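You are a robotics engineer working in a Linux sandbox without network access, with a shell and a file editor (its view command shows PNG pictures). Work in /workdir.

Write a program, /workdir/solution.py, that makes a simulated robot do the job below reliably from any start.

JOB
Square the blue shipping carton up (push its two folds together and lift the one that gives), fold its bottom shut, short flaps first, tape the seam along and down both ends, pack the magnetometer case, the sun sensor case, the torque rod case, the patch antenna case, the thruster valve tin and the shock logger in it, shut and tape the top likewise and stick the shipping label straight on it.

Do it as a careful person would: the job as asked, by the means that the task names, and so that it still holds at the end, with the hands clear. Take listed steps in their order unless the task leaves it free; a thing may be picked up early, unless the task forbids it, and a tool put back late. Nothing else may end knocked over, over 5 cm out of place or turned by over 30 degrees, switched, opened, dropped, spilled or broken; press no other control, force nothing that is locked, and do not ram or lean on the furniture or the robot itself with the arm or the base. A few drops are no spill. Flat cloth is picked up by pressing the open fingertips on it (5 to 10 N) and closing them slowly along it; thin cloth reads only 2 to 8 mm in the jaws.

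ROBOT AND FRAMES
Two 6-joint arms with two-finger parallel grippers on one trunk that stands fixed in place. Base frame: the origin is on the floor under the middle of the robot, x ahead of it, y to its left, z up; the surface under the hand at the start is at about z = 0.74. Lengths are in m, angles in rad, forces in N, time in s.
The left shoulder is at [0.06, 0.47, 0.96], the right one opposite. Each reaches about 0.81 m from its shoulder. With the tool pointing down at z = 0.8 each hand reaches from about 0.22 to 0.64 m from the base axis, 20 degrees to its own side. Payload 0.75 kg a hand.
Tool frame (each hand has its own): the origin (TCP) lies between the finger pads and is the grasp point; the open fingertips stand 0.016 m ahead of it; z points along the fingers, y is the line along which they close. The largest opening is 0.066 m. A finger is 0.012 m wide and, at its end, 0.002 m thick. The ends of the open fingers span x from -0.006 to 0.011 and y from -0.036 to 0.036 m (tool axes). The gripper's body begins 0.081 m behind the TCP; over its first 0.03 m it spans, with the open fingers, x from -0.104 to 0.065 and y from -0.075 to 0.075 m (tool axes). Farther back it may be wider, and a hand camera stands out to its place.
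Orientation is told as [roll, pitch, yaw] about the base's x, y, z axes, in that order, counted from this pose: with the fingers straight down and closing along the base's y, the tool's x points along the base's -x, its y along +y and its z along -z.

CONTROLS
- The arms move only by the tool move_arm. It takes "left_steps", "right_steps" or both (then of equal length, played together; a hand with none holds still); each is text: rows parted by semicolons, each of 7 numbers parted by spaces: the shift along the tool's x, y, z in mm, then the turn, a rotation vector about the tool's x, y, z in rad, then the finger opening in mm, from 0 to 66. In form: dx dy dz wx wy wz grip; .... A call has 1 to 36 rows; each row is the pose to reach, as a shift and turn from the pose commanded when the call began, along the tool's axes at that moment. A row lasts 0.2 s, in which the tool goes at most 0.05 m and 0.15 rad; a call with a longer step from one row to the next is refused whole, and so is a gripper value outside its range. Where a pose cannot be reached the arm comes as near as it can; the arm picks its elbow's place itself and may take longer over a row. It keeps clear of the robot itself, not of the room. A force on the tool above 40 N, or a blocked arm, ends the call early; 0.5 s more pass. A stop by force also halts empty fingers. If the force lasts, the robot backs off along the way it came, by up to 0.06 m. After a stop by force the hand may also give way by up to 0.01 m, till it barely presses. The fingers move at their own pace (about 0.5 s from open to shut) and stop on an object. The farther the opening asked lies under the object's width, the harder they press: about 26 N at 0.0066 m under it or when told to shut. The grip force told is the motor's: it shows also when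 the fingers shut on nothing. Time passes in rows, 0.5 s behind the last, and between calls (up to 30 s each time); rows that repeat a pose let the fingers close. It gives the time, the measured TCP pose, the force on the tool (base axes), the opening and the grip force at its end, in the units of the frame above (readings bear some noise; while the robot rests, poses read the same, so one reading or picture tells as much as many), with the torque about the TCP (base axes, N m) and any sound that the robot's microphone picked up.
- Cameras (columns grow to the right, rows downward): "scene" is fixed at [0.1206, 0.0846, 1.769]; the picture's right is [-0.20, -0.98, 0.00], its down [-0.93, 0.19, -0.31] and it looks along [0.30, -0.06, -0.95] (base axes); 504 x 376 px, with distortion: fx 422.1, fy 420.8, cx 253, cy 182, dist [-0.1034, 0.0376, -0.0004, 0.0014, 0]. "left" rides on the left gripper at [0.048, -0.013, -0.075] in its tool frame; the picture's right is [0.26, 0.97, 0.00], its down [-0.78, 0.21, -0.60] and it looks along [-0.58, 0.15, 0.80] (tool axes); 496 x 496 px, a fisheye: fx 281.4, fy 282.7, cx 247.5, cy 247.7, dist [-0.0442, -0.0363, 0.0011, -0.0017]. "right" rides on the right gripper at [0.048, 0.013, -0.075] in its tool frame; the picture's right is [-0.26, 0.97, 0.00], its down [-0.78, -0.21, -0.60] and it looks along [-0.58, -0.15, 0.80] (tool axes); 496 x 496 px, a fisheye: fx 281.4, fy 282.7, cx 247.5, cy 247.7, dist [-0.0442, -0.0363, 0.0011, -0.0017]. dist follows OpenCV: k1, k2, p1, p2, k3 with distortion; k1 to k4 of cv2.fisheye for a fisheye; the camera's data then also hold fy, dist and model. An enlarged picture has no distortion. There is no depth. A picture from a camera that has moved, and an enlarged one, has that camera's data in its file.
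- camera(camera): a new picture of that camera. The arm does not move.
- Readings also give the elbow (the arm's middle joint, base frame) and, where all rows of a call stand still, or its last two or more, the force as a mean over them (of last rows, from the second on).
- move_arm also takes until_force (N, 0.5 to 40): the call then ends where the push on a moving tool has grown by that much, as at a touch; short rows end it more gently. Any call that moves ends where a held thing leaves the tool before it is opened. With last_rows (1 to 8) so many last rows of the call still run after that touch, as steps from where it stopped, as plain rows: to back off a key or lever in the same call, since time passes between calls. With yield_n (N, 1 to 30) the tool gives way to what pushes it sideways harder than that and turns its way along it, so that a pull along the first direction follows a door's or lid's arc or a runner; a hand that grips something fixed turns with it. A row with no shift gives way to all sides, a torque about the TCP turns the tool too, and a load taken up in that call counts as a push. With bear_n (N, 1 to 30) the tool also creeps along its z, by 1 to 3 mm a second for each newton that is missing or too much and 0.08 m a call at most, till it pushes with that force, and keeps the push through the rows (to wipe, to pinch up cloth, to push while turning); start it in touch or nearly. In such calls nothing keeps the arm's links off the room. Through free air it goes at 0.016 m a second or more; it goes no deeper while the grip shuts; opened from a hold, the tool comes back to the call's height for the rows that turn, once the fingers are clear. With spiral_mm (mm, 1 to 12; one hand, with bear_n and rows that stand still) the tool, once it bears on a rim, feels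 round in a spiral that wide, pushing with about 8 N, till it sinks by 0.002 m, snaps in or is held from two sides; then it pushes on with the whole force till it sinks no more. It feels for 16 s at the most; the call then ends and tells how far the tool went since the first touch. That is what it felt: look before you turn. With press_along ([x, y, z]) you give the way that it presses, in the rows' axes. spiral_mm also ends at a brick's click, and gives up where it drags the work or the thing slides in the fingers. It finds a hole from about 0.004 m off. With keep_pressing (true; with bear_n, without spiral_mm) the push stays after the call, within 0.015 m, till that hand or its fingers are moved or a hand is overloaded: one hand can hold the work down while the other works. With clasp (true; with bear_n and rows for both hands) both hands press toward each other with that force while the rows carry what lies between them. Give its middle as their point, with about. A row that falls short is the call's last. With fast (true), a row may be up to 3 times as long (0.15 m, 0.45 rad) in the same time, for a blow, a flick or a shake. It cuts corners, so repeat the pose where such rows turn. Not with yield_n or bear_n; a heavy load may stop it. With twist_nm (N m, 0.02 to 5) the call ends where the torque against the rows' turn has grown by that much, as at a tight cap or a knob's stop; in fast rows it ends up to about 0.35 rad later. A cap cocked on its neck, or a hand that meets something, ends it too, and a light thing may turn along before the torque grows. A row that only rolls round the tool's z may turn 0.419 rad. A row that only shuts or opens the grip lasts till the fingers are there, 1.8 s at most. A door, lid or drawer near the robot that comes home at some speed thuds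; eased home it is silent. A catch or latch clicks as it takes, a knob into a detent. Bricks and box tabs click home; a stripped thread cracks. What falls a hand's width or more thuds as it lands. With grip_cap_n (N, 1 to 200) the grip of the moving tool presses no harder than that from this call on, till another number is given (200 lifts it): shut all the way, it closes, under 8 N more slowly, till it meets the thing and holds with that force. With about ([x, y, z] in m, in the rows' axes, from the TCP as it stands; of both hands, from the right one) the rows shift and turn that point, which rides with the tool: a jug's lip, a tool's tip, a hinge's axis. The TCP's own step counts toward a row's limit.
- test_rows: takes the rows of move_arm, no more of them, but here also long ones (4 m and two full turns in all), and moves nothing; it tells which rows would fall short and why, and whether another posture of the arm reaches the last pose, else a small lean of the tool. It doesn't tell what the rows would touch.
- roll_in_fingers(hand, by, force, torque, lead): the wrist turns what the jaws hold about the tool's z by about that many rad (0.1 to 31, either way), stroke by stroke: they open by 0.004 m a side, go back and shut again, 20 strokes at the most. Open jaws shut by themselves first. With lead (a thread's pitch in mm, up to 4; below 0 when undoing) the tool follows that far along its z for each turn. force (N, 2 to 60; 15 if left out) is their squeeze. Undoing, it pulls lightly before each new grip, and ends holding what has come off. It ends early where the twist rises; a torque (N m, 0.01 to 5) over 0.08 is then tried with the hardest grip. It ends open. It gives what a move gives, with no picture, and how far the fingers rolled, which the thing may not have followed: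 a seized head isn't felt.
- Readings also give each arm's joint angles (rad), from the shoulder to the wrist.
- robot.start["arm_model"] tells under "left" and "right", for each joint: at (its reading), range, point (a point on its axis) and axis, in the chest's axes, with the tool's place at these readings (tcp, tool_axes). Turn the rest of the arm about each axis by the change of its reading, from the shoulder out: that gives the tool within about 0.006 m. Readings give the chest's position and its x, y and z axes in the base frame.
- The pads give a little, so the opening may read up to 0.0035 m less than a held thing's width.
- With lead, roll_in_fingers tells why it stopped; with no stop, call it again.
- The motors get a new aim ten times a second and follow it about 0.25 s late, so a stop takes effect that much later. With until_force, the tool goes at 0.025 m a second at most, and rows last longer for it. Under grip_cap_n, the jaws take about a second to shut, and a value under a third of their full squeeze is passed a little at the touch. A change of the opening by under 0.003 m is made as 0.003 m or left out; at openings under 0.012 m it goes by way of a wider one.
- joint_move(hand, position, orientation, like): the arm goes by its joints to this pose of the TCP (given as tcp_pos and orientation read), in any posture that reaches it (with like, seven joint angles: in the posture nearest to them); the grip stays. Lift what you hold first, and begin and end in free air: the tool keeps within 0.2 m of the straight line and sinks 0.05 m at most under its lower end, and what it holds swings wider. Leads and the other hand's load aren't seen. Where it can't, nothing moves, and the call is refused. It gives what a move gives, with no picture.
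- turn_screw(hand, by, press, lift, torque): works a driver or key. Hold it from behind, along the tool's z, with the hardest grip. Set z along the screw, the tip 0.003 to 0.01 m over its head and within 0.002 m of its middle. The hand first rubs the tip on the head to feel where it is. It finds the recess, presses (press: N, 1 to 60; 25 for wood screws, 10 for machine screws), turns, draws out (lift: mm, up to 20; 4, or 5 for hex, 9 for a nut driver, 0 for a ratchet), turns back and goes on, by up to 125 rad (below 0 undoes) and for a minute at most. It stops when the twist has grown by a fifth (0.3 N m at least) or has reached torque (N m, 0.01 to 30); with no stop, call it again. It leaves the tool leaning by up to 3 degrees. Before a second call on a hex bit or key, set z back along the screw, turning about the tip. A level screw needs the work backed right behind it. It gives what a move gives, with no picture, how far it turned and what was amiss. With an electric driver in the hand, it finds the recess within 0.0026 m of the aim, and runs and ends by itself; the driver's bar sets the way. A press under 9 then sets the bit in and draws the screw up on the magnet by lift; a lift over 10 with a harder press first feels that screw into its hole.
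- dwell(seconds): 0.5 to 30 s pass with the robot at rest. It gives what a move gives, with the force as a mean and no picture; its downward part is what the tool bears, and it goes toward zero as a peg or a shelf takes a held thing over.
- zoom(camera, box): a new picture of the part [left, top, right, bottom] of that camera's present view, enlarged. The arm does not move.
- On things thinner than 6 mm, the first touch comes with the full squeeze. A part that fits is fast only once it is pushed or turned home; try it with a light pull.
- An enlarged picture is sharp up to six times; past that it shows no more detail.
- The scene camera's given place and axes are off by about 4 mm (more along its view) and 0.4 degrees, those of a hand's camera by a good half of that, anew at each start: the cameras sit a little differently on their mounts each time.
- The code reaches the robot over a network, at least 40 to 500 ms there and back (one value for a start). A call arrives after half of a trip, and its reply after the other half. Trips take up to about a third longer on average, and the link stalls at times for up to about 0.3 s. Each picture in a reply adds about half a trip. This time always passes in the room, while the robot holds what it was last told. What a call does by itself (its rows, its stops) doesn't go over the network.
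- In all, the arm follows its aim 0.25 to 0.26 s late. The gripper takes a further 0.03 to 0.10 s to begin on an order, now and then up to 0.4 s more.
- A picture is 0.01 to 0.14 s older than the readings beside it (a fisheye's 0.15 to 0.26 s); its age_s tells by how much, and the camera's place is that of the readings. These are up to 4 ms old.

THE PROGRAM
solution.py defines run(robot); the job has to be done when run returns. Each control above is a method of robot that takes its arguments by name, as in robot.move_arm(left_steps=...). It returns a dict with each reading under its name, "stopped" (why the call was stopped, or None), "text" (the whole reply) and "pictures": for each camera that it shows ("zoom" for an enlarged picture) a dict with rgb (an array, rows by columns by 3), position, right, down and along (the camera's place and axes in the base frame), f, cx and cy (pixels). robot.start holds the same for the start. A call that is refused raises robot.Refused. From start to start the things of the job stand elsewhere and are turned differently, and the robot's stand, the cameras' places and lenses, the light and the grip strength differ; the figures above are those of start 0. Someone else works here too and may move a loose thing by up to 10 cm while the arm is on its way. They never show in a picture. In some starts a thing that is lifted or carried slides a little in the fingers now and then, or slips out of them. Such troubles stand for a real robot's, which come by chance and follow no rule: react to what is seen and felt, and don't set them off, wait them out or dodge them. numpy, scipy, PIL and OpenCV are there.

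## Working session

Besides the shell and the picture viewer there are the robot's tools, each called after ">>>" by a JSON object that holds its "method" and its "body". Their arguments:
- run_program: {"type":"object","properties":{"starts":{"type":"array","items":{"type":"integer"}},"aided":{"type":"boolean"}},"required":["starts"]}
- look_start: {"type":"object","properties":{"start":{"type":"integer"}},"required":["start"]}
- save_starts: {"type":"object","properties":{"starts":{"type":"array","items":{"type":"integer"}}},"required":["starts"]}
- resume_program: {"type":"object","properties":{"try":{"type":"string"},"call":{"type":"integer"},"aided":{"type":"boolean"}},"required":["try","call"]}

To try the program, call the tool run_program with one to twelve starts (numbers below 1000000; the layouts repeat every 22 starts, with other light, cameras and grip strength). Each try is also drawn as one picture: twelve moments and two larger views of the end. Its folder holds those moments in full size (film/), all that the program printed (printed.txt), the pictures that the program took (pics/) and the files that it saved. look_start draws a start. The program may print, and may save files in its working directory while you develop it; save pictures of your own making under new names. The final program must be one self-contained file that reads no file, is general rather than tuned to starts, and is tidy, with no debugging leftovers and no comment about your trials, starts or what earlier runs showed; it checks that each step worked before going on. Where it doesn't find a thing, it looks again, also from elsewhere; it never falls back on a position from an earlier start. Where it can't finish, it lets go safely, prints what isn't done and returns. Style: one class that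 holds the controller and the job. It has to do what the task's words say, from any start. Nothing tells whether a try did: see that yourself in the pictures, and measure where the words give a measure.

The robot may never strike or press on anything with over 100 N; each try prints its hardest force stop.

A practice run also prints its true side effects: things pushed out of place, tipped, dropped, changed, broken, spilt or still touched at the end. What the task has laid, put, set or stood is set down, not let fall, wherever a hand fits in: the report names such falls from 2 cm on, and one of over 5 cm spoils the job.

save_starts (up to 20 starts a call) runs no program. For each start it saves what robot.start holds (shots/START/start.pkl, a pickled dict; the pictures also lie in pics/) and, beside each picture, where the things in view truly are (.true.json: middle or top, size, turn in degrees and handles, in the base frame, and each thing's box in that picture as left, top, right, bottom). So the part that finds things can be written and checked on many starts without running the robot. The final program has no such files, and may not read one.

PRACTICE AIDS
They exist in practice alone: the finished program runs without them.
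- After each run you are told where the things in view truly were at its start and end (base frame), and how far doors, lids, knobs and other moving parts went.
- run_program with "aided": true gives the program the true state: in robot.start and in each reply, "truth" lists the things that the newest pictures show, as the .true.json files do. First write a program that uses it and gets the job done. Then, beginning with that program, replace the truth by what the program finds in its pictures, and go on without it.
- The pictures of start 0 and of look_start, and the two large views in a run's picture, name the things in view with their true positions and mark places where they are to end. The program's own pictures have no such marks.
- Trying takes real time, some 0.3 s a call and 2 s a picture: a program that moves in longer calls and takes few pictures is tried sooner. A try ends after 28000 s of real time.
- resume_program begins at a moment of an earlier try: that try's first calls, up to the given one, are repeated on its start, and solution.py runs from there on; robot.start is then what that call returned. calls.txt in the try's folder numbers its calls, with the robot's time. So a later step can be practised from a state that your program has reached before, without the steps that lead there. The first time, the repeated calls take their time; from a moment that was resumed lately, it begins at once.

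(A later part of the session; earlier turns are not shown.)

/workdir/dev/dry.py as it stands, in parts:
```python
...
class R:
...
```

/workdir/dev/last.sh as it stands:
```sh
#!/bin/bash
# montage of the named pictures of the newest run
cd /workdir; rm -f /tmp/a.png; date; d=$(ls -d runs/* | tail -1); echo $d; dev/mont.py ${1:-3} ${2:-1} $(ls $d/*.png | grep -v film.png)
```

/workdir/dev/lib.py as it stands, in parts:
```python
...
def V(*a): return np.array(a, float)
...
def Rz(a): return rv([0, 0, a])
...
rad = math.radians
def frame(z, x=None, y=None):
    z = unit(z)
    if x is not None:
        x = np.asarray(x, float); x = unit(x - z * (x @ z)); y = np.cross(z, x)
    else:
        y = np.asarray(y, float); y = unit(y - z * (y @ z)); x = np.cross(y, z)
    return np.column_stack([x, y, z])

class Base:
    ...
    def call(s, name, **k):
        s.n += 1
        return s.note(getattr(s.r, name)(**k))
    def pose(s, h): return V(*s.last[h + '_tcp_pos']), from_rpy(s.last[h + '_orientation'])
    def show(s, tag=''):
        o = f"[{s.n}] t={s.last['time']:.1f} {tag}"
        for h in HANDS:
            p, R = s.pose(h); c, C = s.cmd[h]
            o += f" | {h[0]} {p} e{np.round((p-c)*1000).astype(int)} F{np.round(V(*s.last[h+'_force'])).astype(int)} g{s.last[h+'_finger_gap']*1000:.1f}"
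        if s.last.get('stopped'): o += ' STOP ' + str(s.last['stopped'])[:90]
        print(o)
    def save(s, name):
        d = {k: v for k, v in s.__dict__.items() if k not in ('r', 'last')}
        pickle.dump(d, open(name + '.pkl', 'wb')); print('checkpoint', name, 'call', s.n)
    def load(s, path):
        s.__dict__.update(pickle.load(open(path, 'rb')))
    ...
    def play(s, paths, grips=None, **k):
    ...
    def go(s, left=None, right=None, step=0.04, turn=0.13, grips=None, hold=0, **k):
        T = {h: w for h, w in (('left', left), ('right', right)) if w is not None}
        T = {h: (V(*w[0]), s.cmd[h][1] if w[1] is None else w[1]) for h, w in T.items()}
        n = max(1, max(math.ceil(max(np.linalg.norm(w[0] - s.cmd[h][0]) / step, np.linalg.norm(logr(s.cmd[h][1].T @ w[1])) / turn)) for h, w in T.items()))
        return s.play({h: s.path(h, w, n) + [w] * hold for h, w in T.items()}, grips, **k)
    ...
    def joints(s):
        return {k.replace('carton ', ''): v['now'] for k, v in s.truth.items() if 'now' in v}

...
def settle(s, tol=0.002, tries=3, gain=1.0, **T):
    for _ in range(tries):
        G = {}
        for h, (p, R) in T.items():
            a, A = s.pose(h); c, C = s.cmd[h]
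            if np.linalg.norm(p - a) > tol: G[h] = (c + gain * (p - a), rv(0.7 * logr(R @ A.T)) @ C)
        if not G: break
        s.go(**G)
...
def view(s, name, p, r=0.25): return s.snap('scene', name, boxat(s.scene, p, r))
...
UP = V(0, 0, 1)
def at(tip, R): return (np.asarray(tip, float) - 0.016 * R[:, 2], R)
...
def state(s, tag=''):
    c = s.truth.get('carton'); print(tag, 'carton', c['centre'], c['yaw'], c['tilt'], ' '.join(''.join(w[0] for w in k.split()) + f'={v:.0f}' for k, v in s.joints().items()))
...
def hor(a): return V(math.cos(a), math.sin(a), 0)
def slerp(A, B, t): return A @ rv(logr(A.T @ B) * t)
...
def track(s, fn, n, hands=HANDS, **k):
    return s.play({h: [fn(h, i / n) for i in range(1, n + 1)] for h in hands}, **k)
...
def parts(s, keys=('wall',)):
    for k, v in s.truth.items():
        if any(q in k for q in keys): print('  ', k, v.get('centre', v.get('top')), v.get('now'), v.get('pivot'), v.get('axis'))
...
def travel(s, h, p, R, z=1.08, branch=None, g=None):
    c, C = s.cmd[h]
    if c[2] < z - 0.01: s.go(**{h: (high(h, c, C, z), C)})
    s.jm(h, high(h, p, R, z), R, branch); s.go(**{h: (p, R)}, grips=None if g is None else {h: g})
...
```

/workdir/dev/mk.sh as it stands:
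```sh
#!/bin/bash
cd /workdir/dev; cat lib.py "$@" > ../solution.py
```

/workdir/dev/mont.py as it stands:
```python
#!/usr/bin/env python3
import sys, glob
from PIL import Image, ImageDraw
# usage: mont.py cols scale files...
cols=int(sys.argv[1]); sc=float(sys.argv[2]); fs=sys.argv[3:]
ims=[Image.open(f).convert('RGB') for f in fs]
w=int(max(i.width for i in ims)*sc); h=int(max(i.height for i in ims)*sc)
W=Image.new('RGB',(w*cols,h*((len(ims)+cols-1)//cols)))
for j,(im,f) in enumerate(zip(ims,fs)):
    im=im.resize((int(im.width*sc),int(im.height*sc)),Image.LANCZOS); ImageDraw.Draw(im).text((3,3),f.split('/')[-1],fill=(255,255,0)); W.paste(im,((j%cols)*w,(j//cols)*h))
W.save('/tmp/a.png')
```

>>> {"method": "resume_program", "body": {"try": "024_start2", "call": 65, "aided": true}}

```text
start 2: the program ran to its end; ended at 196 s after 43 calls; force stops 0; side effects: ship carton left bottom is still touched; picture: runs/030_start2/film.png
truly, at the start (base frame, m): blue shipping carton middle [0.418, 0.073, 0.742], turned -103.0 degrees; magnetometer case middle [0.372, 0.307, 0.754], turned 64.0 degrees; blue shipping carton inside top [0.374, 0.083, 0.828], turned -103.0 degrees; sun sensor case middle [0.615, 0.26, 0.753], turned -177.0 degrees; torque rod case middle [0.668, 0.43, 0.754], turned -19.0 degrees; patch antenna case middle [0.534, 0.288, 0.751], turned 175.0 degrees; thruster valve tin middle [0.454, 0.323, 0.756], turned -95.0 degrees; shock logger middle [0.411, 0.509, 0.75], turned -163.0 degrees; shipping label middle [0.696, -0.345, 0.815], turned -66.0 degrees; blue shipping carton back bottom flap middle [0.288, -0.072, 0.752], turned to 0.0 degrees (shut 90.0, open 0.0); blue shipping carton back wall middle [0.38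, -0.093, 0.752], turned to 178.0 degrees (shut 90.0, open 0.0); blue shipping carton front bottom flap middle [0.326, 0.094, 0.742], turned to 0.0 degrees (shut 90.0, open 0.0); blue shipping carton left bottom flap middle [0.338, 0.127, 0.749], turned to 0.0 degrees (shut 90.0, open 0.0); blue shipping carton back top flap middle [0.471, -0.114, 0.752], turned to 0.0 degrees (shut 90.0, open 0.0); blue shipping carton left wall middle [0.426, 0.107, 0.749], turned to 2.0 degrees (shut 90.0, open 0.0); blue shipping carton front top flap middle [0.509, 0.052, 0.742], turned to 0.0 degrees (shut 90.0, open 0.0)
truly, at the end (base frame, m): blue shipping carton middle [0.297, -0.027, 0.876], turned -90.0 degrees; magnetometer case middle [0.372, 0.307, 0.754], turned 64.0 degrees; blue shipping carton inside top [0.384, -0.027, 0.921], turned -90.0 degrees; sun sensor case middle [0.615, 0.26, 0.753], turned -177.0 degrees; torque rod case middle [0.668, 0.43, 0.754], turned -19.0 degrees; patch antenna case middle [0.534, 0.288, 0.751], turned 175.0 degrees; thruster valve tin middle [0.454, 0.323, 0.756], turned -95.0 degrees; shock logger middle [0.411, 0.509, 0.75], turned -163.0 degrees; shipping label middle [0.696, -0.345, 0.815], turned -66.0 degrees; blue shipping carton left bottom flap middle [0.383, 0.098, 0.966], turned to -4.3 degrees (shut 90.0, open 0.0); blue shipping carton right bottom flap middle [0.384, -0.106, 0.929], turned to 82.5 degrees (shut 90.0, open 0.0); blue shipping carton right wall middle [0.385, -0.149, 0.876], turned to 89.6 degrees (shut 90.0, open 0.0); blue shipping carton front bottom flap middle [0.297, -0.027, 0.97], turned to 0.2 degrees (shut 90.0, open 0.0); blue shipping carton left wall middle [0.383, 0.095, 0.876], turned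 to 89.6 degrees (shut 90.0, open 0.0); blue shipping carton back bottom flap middle [0.471, -0.027, 0.97], turned to -1.2 degrees (shut 90.0, open 0.0); blue shipping carton back wall middle [0.471, -0.027, 0.876], turned to 90.4 degrees (shut 90.0, open 0.0)
truly, parts that move: blue shipping carton back bottom flap turns from 90 (shut) to 0 (open) degrees: 0 at the start, -1.3 to 0 on the way, -1.2 at the end; blue shipping carton back wall turns from 90 (shut) to 0 (open) degrees: 178 at the start, 89.9 to 178 on the way, 90.4 at the end; blue shipping carton front bottom flap turns from 90 (shut) to 0 (open) degrees: 0 at the start, 0 to 0.2 on the way, 0.2 at the end; blue shipping carton left bottom flap turns from 90 (shut) to 0 (open) degrees: 0 at the start, -4.4 to 0 on the way, -4.3 at the end; blue shipping carton back top flap turns from 90 (shut) to 0 (open) degrees: 0 at the start, 0 to 0 on the way, 0 at the end; blue shipping carton left wall turns from 90 (shut) to 0 (open) degrees: 2 at the start, 2 to 90.1 on the way, 89.6 at the end; blue shipping carton front top flap turns from 90 (shut) to 0 (open) degrees: 0 at the start, 0 to 0 on the way, 0 at the end; blue shipping carton right bottom flap turns from 90 (shut) to 0 (open) degrees: -0 at the start, -0 to 136.3 on the way, 82.5 at the end
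 F[-2 -3 -1] g2.5
133 carton [0.292, -0.026, 0.876] -90.0 90 lw=90 rw=90 bw=90 ltf=0 rbf=1 lbf=-3 bbf=-1 btf=1 rtf=0 fbf=0 ftf=1
136 carton [0.293, -0.026, 0.876] -90.0 90 lw=90 rw=90 bw=90 ltf=0 rbf=1 lbf=-3 bbf=-1 btf=1 rtf=0 fbf=0 ftf=1
checkpoint d2 call 83
140 carton [0.293, -0.026, 0.876] -90.0 90 lw=90 rw=90 bw=90 ltf=0 rbf=1 lbf=-4 bbf=-1 btf=1 rtf=0 fbf=0 ftf=1
141 carton [0.293, -0.026, 0.876] -90.0 90 lw=90 rw=90 bw=90 ltf=0 rbf=6 lbf=-4 bbf=-1 btf=1 rtf=0 fbf=0 ftf=1
[89] t=142.8  | l [0.379 0.101 1.003] e[-1 -1 14] F[-1  2 21] g2.6 | r [ 0.382 -0.15   0.994] e[ 2 -6 -5] F[-5 -7 -1] g30.4
143 carton [0.295, -0.024, 0.878] -90.0 90 lw=90 rw=90 bw=90 ltf=0 rbf=13 lbf=-1 bbf=-1 btf=1 rtf=0 fbf=0 ftf=1
[91] t=144.6  | l [0.38  0.102 1.003] e[ 0  0 13] F[-1  3 21] g2.6 | r [ 0.382 -0.13   0.988] e[ 2 -6 -5] F[-5 -8  2] g30.4
145 carton [0.296, -0.023, 0.879] -90.0 90 lw=90 rw=90 bw=90 ltf=0 rbf=32 lbf=-0 bbf=-1 btf=1 rtf=0 fbf=0 ftf=1
[93] t=147.0  | l [0.38  0.102 1.003] e[ 0  0 13] F[-1  2 21] g2.6 | r [ 0.382 -0.105  0.968] e[ 2 -8 -4] F[-4 -8  3] g30.5
147 carton [0.296, -0.023, 0.879] -90.0 90 lw=90 rw=90 bw=90 ltf=0 rbf=66 lbf=-1 bbf=-1 btf=1 rtf=0 fbf=0 ftf=1
[95] t=149.4  | l [0.38  0.101 1.003] e[ 0 -1 14] F[ 1 -1 19] g2.4 | r [ 0.382 -0.098  0.941] e[ 2 -3  1] F[ 0 -4  5] g30.4
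149 carton [0.295, -0.027, 0.876] -90.0 90 lw=90 rw=90 bw=90 ltf=0 rbf=92 lbf=-4 bbf=-1 btf=1 rtf=0 fbf=0 ftf=1
154 carton [0.295, -0.027, 0.876] -90.0 90 lw=90 rw=90 bw=90 ltf=0 rbf=48 lbf=-4 bbf=-1 btf=1 rtf=0 fbf=0 ftf=1
[99] t=160.5  | l [0.379 0.101 1.003] e[-1 -1 14] F[-1  1 19] g2.4 | r [ 0.378 -0.106  0.925] e[-2  0 -1] F[-4 -2  4] g30.4
160 carton [0.296, -0.027, 0.876] -90.0 90 lw=90 rw=90 bw=90 ltf=0 rbf=112 lbf=-4 bbf=-1 btf=1 rtf=0 fbf=0 ftf=1
[101] t=162.8  | l [0.379 0.101 1.003] e[-1 -1 14] F[ 0  0 20] g2.4 | r [ 0.378 -0.115  0.912] e[-2  5  3] F[1 3 5] g30.4
163 carton [0.296, -0.027, 0.876] -90.0 90 lw=90 rw=90 bw=90 ltf=0 rbf=132 lbf=-4 bbf=-1 btf=1 rtf=0 fbf=0 ftf=1
179 carton [0.296, -0.027, 0.876] -90.0 90 lw=90 rw=90 bw=90 ltf=0 rbf=136 lbf=-4 bbf=-1 btf=1 rtf=0 fbf=0 ftf=1
[105] t=185.0  | l [0.379 0.101 1.003] e[-1 -1 14] F[ 0  1 18] g2.4 | r [ 0.38  -0.124  0.971] e[  0   2 -18] F[ 4  4 -1] g30.5
185 carton [0.297, -0.027, 0.876] -90.0 90 lw=90 rw=90 bw=90 ltf=0 rbf=83 lbf=-4 bbf=-1 btf=1 rtf=0 fbf=0 ftf=1
196 carton [0.297, -0.027, 0.876] -90.0 90 lw=90 rw=90 bw=90 ltf=0 rbf=82 lbf=-4 bbf=-1 btf=1 rtf=0 fbf=0 ftf=1
checkpoint d3 call 108
```

```bash
cd /workdir; dev/last.sh 4 0.7
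```

```text
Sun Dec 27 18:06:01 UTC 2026
runs/030_start2
```

View /tmp/a.png

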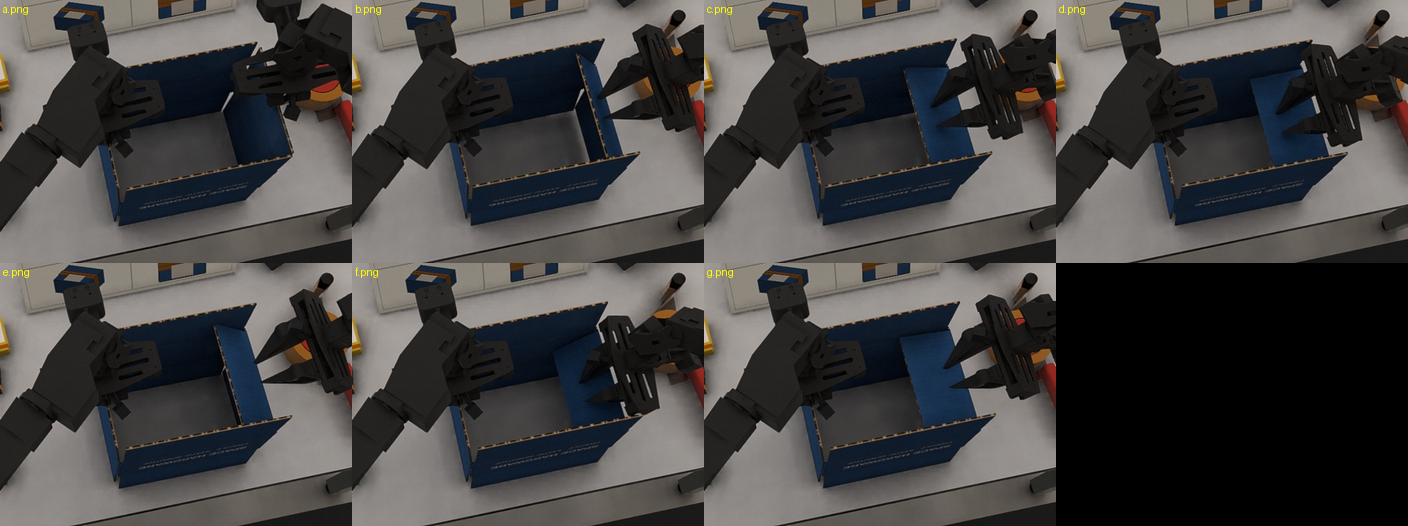

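```bash
cd /workdir/dev; cat >> lib.py <<'E'
def pinch(s, h, tipP, R, g=50):
    w = at(tipP - R[:, 2] * 0.055, R); s.travel(h, *w, g=g); s.settle(**{h: w})
    s.go(**{h: (s.cmd[h][0] + R[:, 2] * 0.055, R)}); s.go(**{h: s.cmd[h]}, grips={h: 0}, hold=3)
def press(s, h, mm):
    p = s.cmd[h][0].copy(); p[2] = s.pose(h)[0][2] - mm / 1000; s.go(**{h: (p, None)}, step=0.01)
def unpinch(s, h):
    p = s.cmd[h][0].copy(); p[2] = s.pose(h)[0][2] + 0.003; s.go(**{h: (p, None)}); s.go(**{h: (p, None)}, grips={h: 40}, hold=2)
    s.go(**{h: (p - s.cmd[h][1][:, 2] * 0.07, None)})
def rep(s, name=None, C=V(0.38, -0.02, 0.9), r=0.2): s.view(name, C, r); s.state(f"{s.last['time']:.0f}"); return s.joints()
Base.pinch = pinch; Base.press = press; Base.unpinch = unpinch; Base.rep = rep
E
cat > e10.py <<'E'
def run(robot):
    s = Base(robot); s.load('/workdir/runs/030_start2/d3.pkl')
    C=V(0.384,-0.027,0.923); ex=V(0,-1,0); eb=np.cross(UP,ex)
    s.pinch('right',C-eb*0.087+ex*0.04+UP*0.058,frame(-UP-ex*0.15,x=-ex)); s.press('right',10); s.unpinch('left'); s.show(); s.rep('a')
    def W(n,H,phi,r,out=0):
        t=rad(np.interp(phi,[0,60,135,150],[45,35,22,12])); f=rad(phi); R=frame(n*math.sin(t)-UP*math.cos(t),x=n)
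        d=n*math.sin(f)+UP*math.cos(f); m=-n*math.cos(f)+UP*math.sin(f)
        return at(H+d*r+m*(0.004+out),R)
    h='left'; n=ex; H=C-n*0.122; w=W(n,H,0,0.065,0.04); s.travel(h,*w,g=30); s.settle(left=w); off=s.cmd[h][0]-w[0]
    def A(a,b,r0,r1,out=0):
        def f(h,t): p,R=W(n,H,a+(b-a)*t,r0+(r1-r0)*t,out); return p+off*0.5,R
        s.track(f,max(2,int(abs(b-a)/4)),[h])
    s.go(left=W(n,H,0,0.065),step=0.01); A(0,60,0.065,0.065); s.show(); s.rep(); A(60,110,0.065,0.045); A(110,150,0.045,0.035); s.show(); s.rep('b')
    s.call('dwell',seconds=10); s.rep(); A(150,60,0.035,0.06); s.go(left=(s.cmd[h][0]+UP*0.05,None)); s.rep('c'); s.save('d4')
    s.pinch('left',C+eb*0.087-ex*0.05+UP*0.058,frame(-UP+ex*0.45,x=ex)); s.press('right',-4); s.press('left',-4); s.show()
    c0=dict(s.cmd); C1=V(0.39,-0.03,0.923)
    def Y(h,t): Q=Rz(rad(55)*t); return C+(C1-C)*t+Q@(c0[h][0]-C),Q@c0[h][1]
    s.track(Y,14); s.press('right',10); s.unpinch('left'); s.show(); s.rep('d'); s.parts(); s.save('d5')
E
./mk.sh e10.py; ./dry.py 2 /workdir/runs/030_start2/d3.pkl 2>&1 | cut -c1-150| tail -3
```

```text
    if margin(q) < 0.02: raise RuntimeError(f'out of reach {h} {w[0]} {q}')
                         ^^^^^^^^^^^^^^^^^^^^^^^^^^^^^^^^^^^^^^^^^^^^^^^^^^
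RuntimeError: out of reach left [0.42 0.07 1.  ] [-0.83   0.349  1.354 -0.026  1.016 -3.078]
```

```bash
cd /workdir/dev; sed -i 's/frame(-UP+ex\*0.45,x=ex)/frame(-UP+ex*0.45,x=-ex)/' e10.py; ./mk.sh e10.py; ./dry.py 2 /workdir/runs/030_start2/d3.pkl 2>&1 | cut -c1-150| tail -1
```

```text
dry ok 52.7
```

>>> {"method": "resume_program", "body": {"try": "030_start2", "call": 108, "aided": true}}

```text
start 2: the program ran to its end; ended at 265 s after 45 calls; force stops 0; side effects: ship carton front bottom is still touched; picture: runs/031_start2/film.png
truly, at the start (base frame, m): blue shipping carton middle [0.418, 0.073, 0.742], turned -103.0 degrees; magnetometer case middle [0.372, 0.307, 0.754], turned 64.0 degrees; blue shipping carton inside top [0.374, 0.083, 0.828], turned -103.0 degrees; sun sensor case middle [0.615, 0.26, 0.753], turned -177.0 degrees; torque rod case middle [0.668, 0.43, 0.754], turned -19.0 degrees; patch antenna case middle [0.534, 0.288, 0.751], turned 175.0 degrees; thruster valve tin middle [0.454, 0.323, 0.756], turned -95.0 degrees; shock logger middle [0.411, 0.509, 0.75], turned -163.0 degrees; shipping label middle [0.696, -0.345, 0.815], turned -66.0 degrees; blue shipping carton back bottom flap middle [0.288, -0.072, 0.752], turned to 0.0 degrees (shut 90.0, open 0.0); blue shipping carton back wall middle [0.38, -0.093, 0.752], turned to 178.0 degrees (shut 90.0, open 0.0); blue shipping carton front bottom flap middle [0.326, 0.094, 0.742], turned to 0.0 degrees (shut 90.0, open 0.0); blue shipping carton left bottom flap middle [0.338, 0.127, 0.749], turned to 0.0 degrees (shut 90.0, open 0.0); blue shipping carton back top flap middle [0.471, -0.114, 0.752], turned to 0.0 degrees (shut 90.0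, open 0.0); blue shipping carton left wall middle [0.426, 0.107, 0.749], turned to 2.0 degrees (shut 90.0, open 0.0); blue shipping carton front top flap middle [0.509, 0.052, 0.742], turned to 0.0 degrees (shut 90.0, open 0.0)
truly, at the end (base frame, m): blue shipping carton middle [0.333, -0.103, 0.876], turned -36.0 degrees; magnetometer case middle [0.372, 0.307, 0.754], turned 64.0 degrees; blue shipping carton inside top [0.384, -0.033, 0.921], turned -36.0 degrees; sun sensor case middle [0.615, 0.26, 0.753], turned -177.0 degrees; torque rod case middle [0.668, 0.43, 0.754], turned -19.0 degrees; patch antenna case middle [0.534, 0.288, 0.751], turned 175.0 degrees; thruster valve tin middle [0.454, 0.323, 0.756], turned -95.0 degrees; shock logger middle [0.411, 0.509, 0.75], turned -163.0 degrees; shipping label middle [0.696, -0.345, 0.815], turned -66.0 degrees; blue shipping carton front bottom flap middle [0.334, -0.102, 0.97], turned to 2.0 degrees (shut 90.0, open 0.0); blue shipping carton back bottom flap middle [0.434, 0.039, 0.97], turned to -1.0 degrees (shut 90.0, open 0.0); blue shipping carton right bottom flap middle [0.447, -0.08, 0.929], turned to 82.5 degrees (shut 90.0, open 0.0); blue shipping carton left bottom flap middle [0.32, 0.015, 0.932], turned to 78.3 degrees (shut 90.0, open 0.0); blue shipping carton right wall middle [0.482, -0.104, 0.876], turned to 90.8 degrees (shut 90.0, open 0.0); blue shipping carton back wall middle [0.434, 0.039, 0.876], turned to 89.2 degrees (shut 90.0, open 0.0); blue shipping carton left wall middle [0.285, 0.04, 0.876], turned to 90.8 degrees (shut 90.0, open 0.0)
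truly, parts that move: blue shipping carton back bottom flap turns from 90 (shut) to 0 (open) degrees: 0 at the start, -3.9 to 0 on the way, -1 at the end; blue shipping carton back wall turns from 90 (shut) to 0 (open) degrees: 178 at the start, 87.9 to 178 on the way, 89.2 at the end; blue shipping carton front bottom flap turns from 90 (shut) to 0 (open) degrees: 0 at the start, -0.1 to 2.2 on the way, 2 at the end; blue shipping carton left bottom flap turns from 90 (shut) to 0 (open) degrees: 0 at the start, -4.4 to 127.8 on the way, 78.3 at the end; blue shipping carton back top flap turns from 90 (shut) to 0 (open) degrees: 0 at the start, 0 to 0 on the way, 0 at the end; blue shipping carton left wall turns from 90 (shut) to 0 (open) degrees: 2 at the start, 2 to 92.1 on the way, 90.8 at the end; blue shipping carton front top flap turns from 90 (shut) to 0 (open) degrees: 0 at the start, 0 to 0 on the way, 0 at the end; blue shipping carton right bottom flap turns from 90 (shut) to 0 (open) degrees: -0 at the start, -0 to 136.3 on the way, 82.5 at the end
[120] t=209.9  | l [0.379 0.101 1.068] e[-1 -1 -8] F[-6  7 -4] g40.4 | r [ 0.296 -0.072  1.018] e[ 1 -2 10] F[ 0 -2 19] g2.4
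210 carton [0.297, -0.027, 0.876] -90.0 90 lw=90 rw=90 bw=90 ltf=0 rbf=82 lbf=-1 bbf=-1 btf=1 rtf=0 fbf=1 ftf=1
[128] t=221.2  | l [0.386 0.053 0.975] e[ 2  4 -2] F[-3  5  3] g30.2 | r [ 0.296 -0.072  1.017] e[ 1 -2 10] F[ 0 -3 18] g2.4
221 carton [0.297, -0.027, 0.876] -90.0 90 lw=88 rw=88 bw=92 ltf=0 rbf=82 lbf=47 bbf=-1 btf=1 rtf=0 fbf=1 ftf=1
[131] t=227.1  | l [0.382 0.074 0.915] e[-3 -2  0] F[-4  2  4] g30.4 | r [ 0.295 -0.071  1.017] e[ 0 -1 10] F[ 0 -2 16] g2.4
227 carton [0.295, -0.026, 0.876] -89.0 90 lw=92 rw=88 bw=88 ltf=0 rbf=82 lbf=128 bbf=-1 btf=1 rtf=0 fbf=1 ftf=1
238 carton [0.296, -0.026, 0.876] -89.0 90 lw=92 rw=88 bw=88 ltf=0 rbf=82 lbf=128 bbf=-1 btf=1 rtf=0 fbf=1 ftf=1
244 carton [0.296, -0.026, 0.876] -90.0 90 lw=92 rw=92 bw=88 ltf=0 rbf=82 lbf=78 bbf=-1 btf=1 rtf=0 fbf=1 ftf=1
checkpoint d4 call 137
[147] t=257.2  | l [0.471 0.03  0.999] e[ 2  1 -4] F[ 6 -4 12] g2.5 | r [ 0.293 -0.071  1.018] e[-2 -1 -4] F[-3 -4 -2] g2.4
[152] t=265.1  | l [0.371 0.087 1.047] e[  1  -1 -24] F[ 0  1 -2] g39.7 | r [ 0.374 -0.126  1.016] e[ 0  1 10] F[ 3  2 20] g2.4
265 carton [0.333, -0.103, 0.876] -36.0 90 lw=91 rw=91 bw=89 ltf=0 rbf=82 lbf=78 bbf=-1 btf=1 rtf=0 fbf=2 ftf=1
   carton left wall [0.285, 0.04, 0.876] 90.8 [0.336, 0.108, 0.877] [0.0, 0.0, 1.0]
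   carton right wall [0.482, -0.104, 0.876] 90.8 [0.431, -0.173, 0.876] [0.0, 0.0, 1.0]
   carton back wall [0.434, 0.039, 0.876] 89.2 [0.529, -0.034, 0.876] [0.0, 0.0, 1.0]
checkpoint d5 call 153
```

```bash
cd /workdir; dev/last.sh 4 0.7
```

```text
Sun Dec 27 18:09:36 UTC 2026
runs/031_start2
```

View /tmp/a.png

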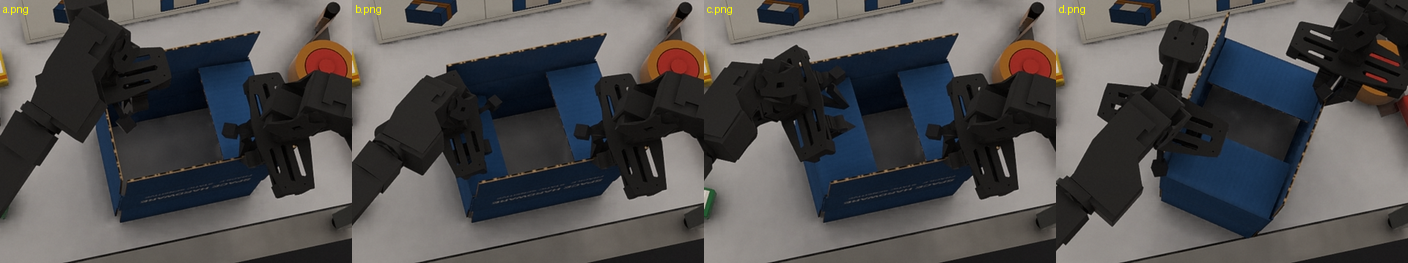

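```bash
cd /workdir/dev; cat > e11.py <<'E'
def run(robot):
    s = Base(robot); s.load('/workdir/runs/031_start2/d5.pkl')
    C=V(0.3835,-0.032,0.927); ex=hor(rad(-36)); eb=np.cross(UP,ex); u=-ex
    def W(h,phi,r,out=0):
        n,al,lean=(-eb,0.06,35) if h=='left' else (eb,-0.04,0)
        t=rad(np.interp(phi,[0,90],[35,15])); f=rad(phi); z=(n*math.sin(t)-UP*math.cos(t))*math.cos(rad(lean))-u*math.sin(rad(lean))
        R=frame(z,x=u) if h=='left' else frame(z,x=-n)
        d=n*math.sin(f)+UP*math.cos(f); m=-n*math.cos(f)+UP*math.sin(f)
        return at(C-n*0.087+u*al+d*r+m*(0.004+out),R)
    def fold(h,g):
        w=W(h,0,0.06,0.04); s.travel(h,*w,g=g); s.settle(**{h:w}); off=s.cmd[h][0]-w[0]; s.go(**{h:W(h,0,0.06)},step=0.01)
        for a,b in((0,45),(45,90)):
            s.track(lambda h,t:(lambda w:(w[0]+off*0.5,w[1]))(W(h,a+(b-a)*t,0.06-0.008*(a+(b-a)*t)/90)),11,[h]); s.show(); s.rep(f'{h}{b}')
        s.press(h,10); s.show(); s.rep()
    fold('left',0); s.unpinch('right'); fold('right',30); s.save('d6')
    z=-UP*math.cos(rad(40))-u*math.sin(rad(40)); R=frame(z,x=u); p0,R0=s.cmd['left']; t0=p0+R0[:,2]*0.016
    t1=C+u*0.06; t1[2]=t0[2]
    def S(h,t):
        Q=slerp(R0,R,t*t); return (*at(t0+(t1-t0)*t+UP*0.033*t*abs(Q[2,1]),Q),66*t)
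    s.track(S,8,['left']); s.show(); s.go(right=(s.cmd['right'][0]+UP*0.1-eb*0.08,None)); s.show(); s.rep('s'); s.save('d7')
E
./mk.sh e11.py; ./dry.py 2 /workdir/runs/031_start2/d5.pkl 2>&1 | cut -c1-150| tail -3
```

```text
26 carton [0.333, -0.103, 0.876] -36.0 90 lw=91 rw=91 bw=89 ltf=0 rbf=82 lbf=78 bbf=-1 btf=1 rtf=0 fbf=2 ftf=1
checkpoint d7 call 177
dry ok 26.499999999999996
```

>>> {"method": "resume_program", "body": {"try": "031_start2", "call": 153, "aided": true}}

```text
start 2: the program ran to its end; ended at 301 s after 30 calls; force stops 1, the hardest at 40 N; side effects: ship carton back bottom is still touched; picture: runs/032_start2/film.png
truly, at the start (base frame, m): blue shipping carton middle [0.418, 0.073, 0.742], turned -103.0 degrees; magnetometer case middle [0.372, 0.307, 0.754], turned 64.0 degrees; blue shipping carton inside top [0.374, 0.083, 0.828], turned -103.0 degrees; sun sensor case middle [0.615, 0.26, 0.753], turned -177.0 degrees; torque rod case middle [0.668, 0.43, 0.754], turned -19.0 degrees; patch antenna case middle [0.534, 0.288, 0.751], turned 175.0 degrees; thruster valve tin middle [0.454, 0.323, 0.756], turned -95.0 degrees; shock logger middle [0.411, 0.509, 0.75], turned -163.0 degrees; shipping label middle [0.696, -0.345, 0.815], turned -66.0 degrees; blue shipping carton back bottom flap middle [0.288, -0.072, 0.752], turned to 0.0 degrees (shut 90.0, open 0.0); blue shipping carton back wall middle [0.38, -0.093, 0.752], turned to 178.0 degrees (shut 90.0, open 0.0); blue shipping carton front bottom flap middle [0.326, 0.094, 0.742], turned to 0.0 degrees (shut 90.0, open 0.0); blue shipping carton left bottom flap middle [0.338, 0.127, 0.749], turned to 0.0 degrees (shut 90.0, open 0.0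); blue shipping carton back top flap middle [0.471, -0.114, 0.752], turned to 0.0 degrees (shut 90.0, open 0.0); blue shipping carton left wall middle [0.426, 0.107, 0.749], turned to 2.0 degrees (shut 90.0, open 0.0); blue shipping carton front top flap middle [0.509, 0.052, 0.742], turned to 0.0 degrees (shut 90.0, open 0.0)
truly, at the end (base frame, m): blue shipping carton middle [0.431, -0.155, 0.876], turned 19.0 degrees; magnetometer case middle [0.372, 0.307, 0.754], turned 64.0 degrees; blue shipping carton inside top [0.403, -0.073, 0.921], turned 19.0 degrees; sun sensor case middle [0.615, 0.26, 0.753], turned -177.0 degrees; torque rod case middle [0.668, 0.43, 0.754], turned -19.0 degrees; patch antenna case middle [0.534, 0.288, 0.751], turned 175.0 degrees; thruster valve tin middle [0.454, 0.323, 0.756], turned -95.0 degrees; shock logger middle [0.411, 0.509, 0.75], turned -163.0 degrees; shipping label middle [0.696, -0.345, 0.815], turned -66.0 degrees; blue shipping carton back bottom flap middle [0.377, 0.01, 0.97], turned to 0.9 degrees (shut 90.0, open 0.0); blue shipping carton back wall middle [0.377, 0.011, 0.876], turned to 91.3 degrees (shut 90.0, open 0.0); blue shipping carton front bottom flap middle [0.429, -0.149, 0.97], turned to 7.3 degrees (shut 90.0, open 0.0); blue shipping carton left bottom flap middle [0.33, -0.099, 0.93], turned to 80.7 degrees (shut 90.0, open 0.0); blue shipping carton right bottom flap middle [0.478, -0.045, 0.929], turned to 82.4 degrees (shut 90.0, open 0.0); blue shipping carton back top flap middle [0.378, 0.007, 0.783], turned to 5.2 degrees (shut 90.0, open 0.0); blue shipping carton left wall middle [0.289, -0.112, 0.876], turned to 88.7 degrees (shut 90.0, open 0.0)
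truly, parts that move: blue shipping carton back bottom flap turns from 90 (shut) to 0 (open) degrees: 0 at the start, -3.9 to 14.5 on the way, 0.9 at the end; blue shipping carton back wall turns from 90 (shut) to 0 (open) degrees: 178 at the start, 87.9 to 178 on the way, 91.3 at the end; blue shipping carton front bottom flap turns from 90 (shut) to 0 (open) degrees: 0 at the start, -0.1 to 21.2 on the way, 7.3 at the end; blue shipping carton left bottom flap turns from 90 (shut) to 0 (open) degrees: 0 at the start, -4.4 to 127.8 on the way, 80.7 at the end; blue shipping carton back top flap turns from 90 (shut) to 0 (open) degrees: 0 at the start, -0.7 to 17.3 on the way, 5.2 at the end; blue shipping carton left wall turns from 90 (shut) to 0 (open) degrees: 2 at the start, 2 to 92.1 on the way, 88.7 at the end; blue shipping carton front top flap turns from 90 (shut) to 0 (open) degrees: 0 at the start, 0 to 0 on the way, 0 at the end; blue shipping carton right bottom flap turns from 90 (shut) to 0 (open) degrees: 82.5 at the start, 82.1 to 84.3 on the way, 82.4 at the end
[160] t=275.5  | l [0.371 0.063 0.986] e[10 10  0] F[ 0 12  4] g0.0 | r [ 0.373 -0.128  1.015] e[-1  0  9] F[-2 -3 16] g3.0
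276 carton [0.328, -0.111, 0.876] -35.0 90 lw=89 rw=89 bw=91 ltf=0 rbf=83 lbf=78 bbf=14 btf=1 rtf=0 fbf=7 ftf=1
[162] t=278.7  | l [0.369 0.053 0.958] e[18 14  8] F[ 4 15 11] g0.0 | r [ 0.373 -0.132  1.013] e[-1 -4  7] F[-5 -9 16] g4.0
279 carton [0.323, -0.123, 0.875] -33.0 90 lw=90 rw=90 bw=90 ltf=0 rbf=82 lbf=79 bbf=13 btf=1 rtf=0 fbf=13 ftf=1
[164] t=279.9  | l [0.369 0.052 0.956] e[19 14  9] F[ 5 15 13] g0.0 | r [ 0.373 -0.132  1.013] e[-1 -4  6] F[-5 -9 14] g4.0
280 carton [0.323, -0.123, 0.875] -32.0 90 lw=90 rw=90 bw=90 ltf=0 rbf=82 lbf=79 bbf=13 btf=1 rtf=0 fbf=13 ftf=1
[175] t=293.4  | l [0.369 0.057 0.941] e[19 18 -6] F[ 2 23  9] g0.0 | r [ 0.394 -0.124  0.994] e[ 11 -23   7] F[-10 -31  13] g28.1
293 carton [0.39, -0.127, 0.876] -9.0 91 lw=90 rw=88 bw=90 ltf=0 rbf=83 lbf=80 bbf=8 btf=14 rtf=0 fbf=17 ftf=1
[177] t=295.6  | l [0.37  0.059 0.94 ] e[19 20 -7] F[-2  3  2] g0.0 | r [ 0.408 -0.12   0.994] e[0 0 0] F[3 0 7] g29.6 STOP stopped in row 6 (right hand): the force on the tool passed its limit at 40 N (the reading
296 carton [0.404, -0.124, 0.876] -5.0 91 lw=90 rw=88 bw=90 ltf=0 rbf=84 lbf=80 bbf=3 btf=17 rtf=0 fbf=18 ftf=1
[179] t=297.0  | l [0.371 0.059 0.94 ] e[20 21 -7] F[-1  4  1] g0.0 | r [ 0.409 -0.121  0.989] e[ 1 -2  4] F[ 2 -2  8] g29.5
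297 carton [0.405, -0.124, 0.876] -5.0 91 lw=90 rw=88 bw=90 ltf=0 rbf=84 lbf=80 bbf=3 btf=17 rtf=0 fbf=18 ftf=1
checkpoint d6 call 180
[181] t=299.5  | l [0.366 0.051 0.947] e[39 41 -1] F[-4 30  8] g62.4 | r [ 0.424 -0.14   0.988] e[ 15 -20   4] F[  6 -19   6] g27.4
[182] t=300.9  | l [0.347 0.031 0.943] e[20 21 -4] F[-1  4  0] g65.6 | r [ 0.362 -0.181  1.076] e[ 1  3 -8] F[3 3 1] g30.0
301 carton [0.431, -0.155, 0.876] 19.0 90 lw=89 rw=88 bw=91 ltf=0 rbf=82 lbf=81 bbf=1 btf=5 rtf=0 fbf=7 ftf=1
checkpoint d7 call 183
```

```bash
cd /workdir; dev/last.sh 3 0.8
```

```text
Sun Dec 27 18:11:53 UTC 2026
runs/032_start2
```

View /tmp/a.png

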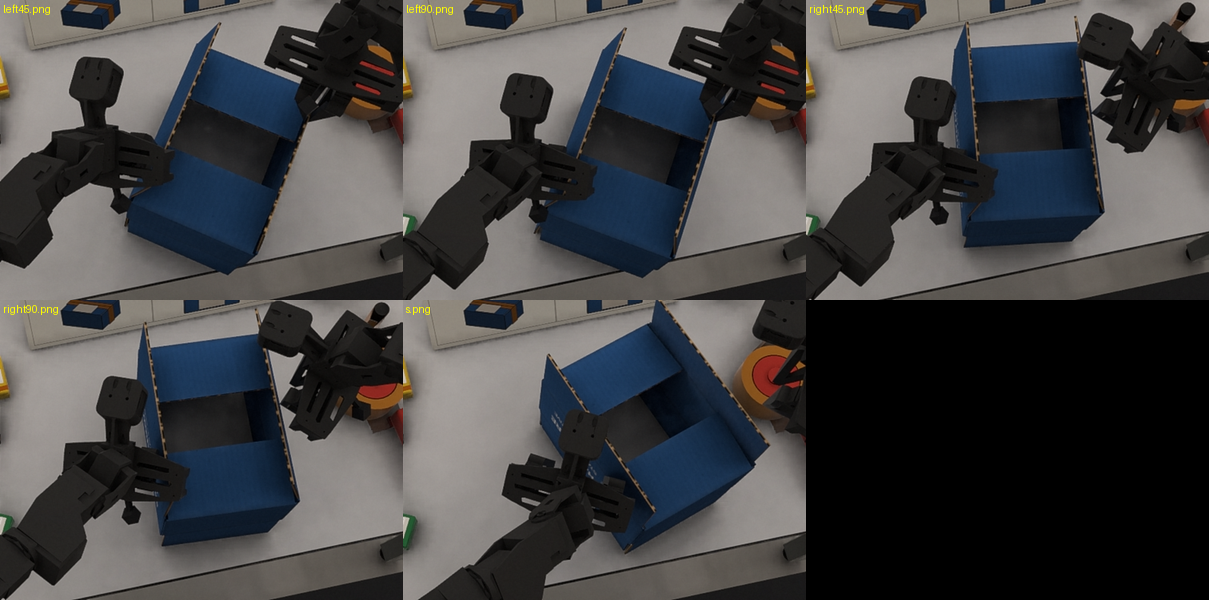

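```bash
cd /workdir/dev; cat > flaps.py <<'E'
def fold_short(s, h, H, n, dbg=None):
    sg = 1 if h == 'right' else -1
    def W(phi, r, out=0, g=66):
        t = rad(np.interp(phi, [0, 60, 120], [42, 32, 29])); f = rad(phi); R = frame(n * math.sin(t) - UP * math.cos(t), y=sg * n)
        d = n * math.sin(f) + UP * math.cos(f); m = -n * math.cos(f) + UP * math.sin(f)
        return (*at(H + d * r + m * (0.003 + out) - sg * R[:, 1] * g / 2000, R), g)
    w = W(0, 0.062, 0.04)[:2]; s.travel(h, *w, g=66); s.settle(**{h: w}); off = (s.cmd[h][0] - w[0]) * 0.5
    def O(w): return (w[0] + off, *w[1:])
    s.go(**{h: O(W(0, 0.062))[:2]}, step=0.012)
    s.play({h: [O(W(f, np.interp(f, [0, 50, 85, 130], [0.062, 0.062, 0.044, 0.04]))) for f in range(5, 131, 5)]}); s.show(); s.rep()
    s.play({h: [O(W(130 + 21 * t, 0.04, 0, 66 - 40 * t)) for t in np.linspace(0.2, 1, 5)]}); s.show(); s.rep(dbg)
    s.call('dwell', seconds=8); s.rep()
    s.play({h: [O(W(151 - 21 * t, 0.04, 0, 26 + 40 * t)) for t in np.linspace(0.25, 1, 4)] + [O(W(f, 0.04)) for f in range(120, 59, -10)]})
    s.go(**{h: (s.cmd[h][0] + UP * 0.04 - n * 0.04, None)}); s.rep()
def fold_long(s, h, H, n, u, lean, g):
    def W(phi, r, out=0):
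        t = rad(np.interp(phi, [0, 90], [35, 15])); f = rad(phi); z = (n * math.sin(t) - UP * math.cos(t)) * math.cos(rad(lean)) - u * math.sin(rad(lean))
        R = frame(z, x=u) if h == 'left' else frame(z, x=-n)
        d = n * math.sin(f) + UP * math.cos(f); m = -n * math.cos(f) + UP * math.sin(f)
        return at(H + d * r + m * (0.004 + out), R)
    w = W(0, 0.06, 0.04); s.travel(h, *w, g=g); s.settle(**{h: w}); off = s.cmd[h][0] - w[0]; s.go(**{h: W(0, 0.06)}, step=0.01)
    for a, b in ((0, 45), (45, 90)):
        s.track(lambda h, t: (lambda w: (w[0] + off * 0.5, w[1]))(W(a + (b - a) * t, 0.064 - 0.008 * (a + (b - a) * t) / 90)), 11, [h]); s.show(); s.rep(f'{h}{b}')
    s.press(h, 10); s.show(); s.rep()
Base.fold_short = fold_short; Base.fold_long = fold_long
E
cat > e10.py <<'E'
def run(robot):
    s = Base(robot); s.load('/workdir/runs/030_start2/d2.pkl')
    C=V(0.382,-0.027,0.923); ex=V(0,-1,0); eb=np.cross(UP,ex)
    s.fold_short('right',C+ex*0.122,-ex,'a')
    s.pinch('right',C-eb*0.087+ex*0.04+UP*0.058,frame(-UP-ex*0.15,x=-ex)); s.press('right',10); s.unpinch('left')
    s.fold_short('left',C-ex*0.122,ex,'b'); s.save('d4')
    s.pinch('left',C+eb*0.087-ex*0.05+UP*0.058,frame(-UP+ex*0.45,x=-ex)); s.press('right',-4); s.press('left',-4); s.show()
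    c0=dict(s.cmd); C1=V(0.39,-0.03,0.923)
    def Y(h,t): Q=Rz(rad(55)*t); return C+(C1-C)*t+Q@(c0[h][0]-C),Q@c0[h][1]
    s.track(Y,14); s.press('right',10); s.unpinch('left'); s.show(); s.rep('d'); s.parts(); s.save('d5')
E
./mk.sh flaps.py e10.py; ./dry.py 2 /workdir/runs/030_start2/d2.pkl 2>&1 | cut -c1-150| tail -3
```

```text
   carton back wall [0.467, -0.028, 0.876] 90.0 [0.464, -0.148, 0.876] [0.0, 0.0, 1.0]
checkpoint d5 call 130
dry ok 69.2
```

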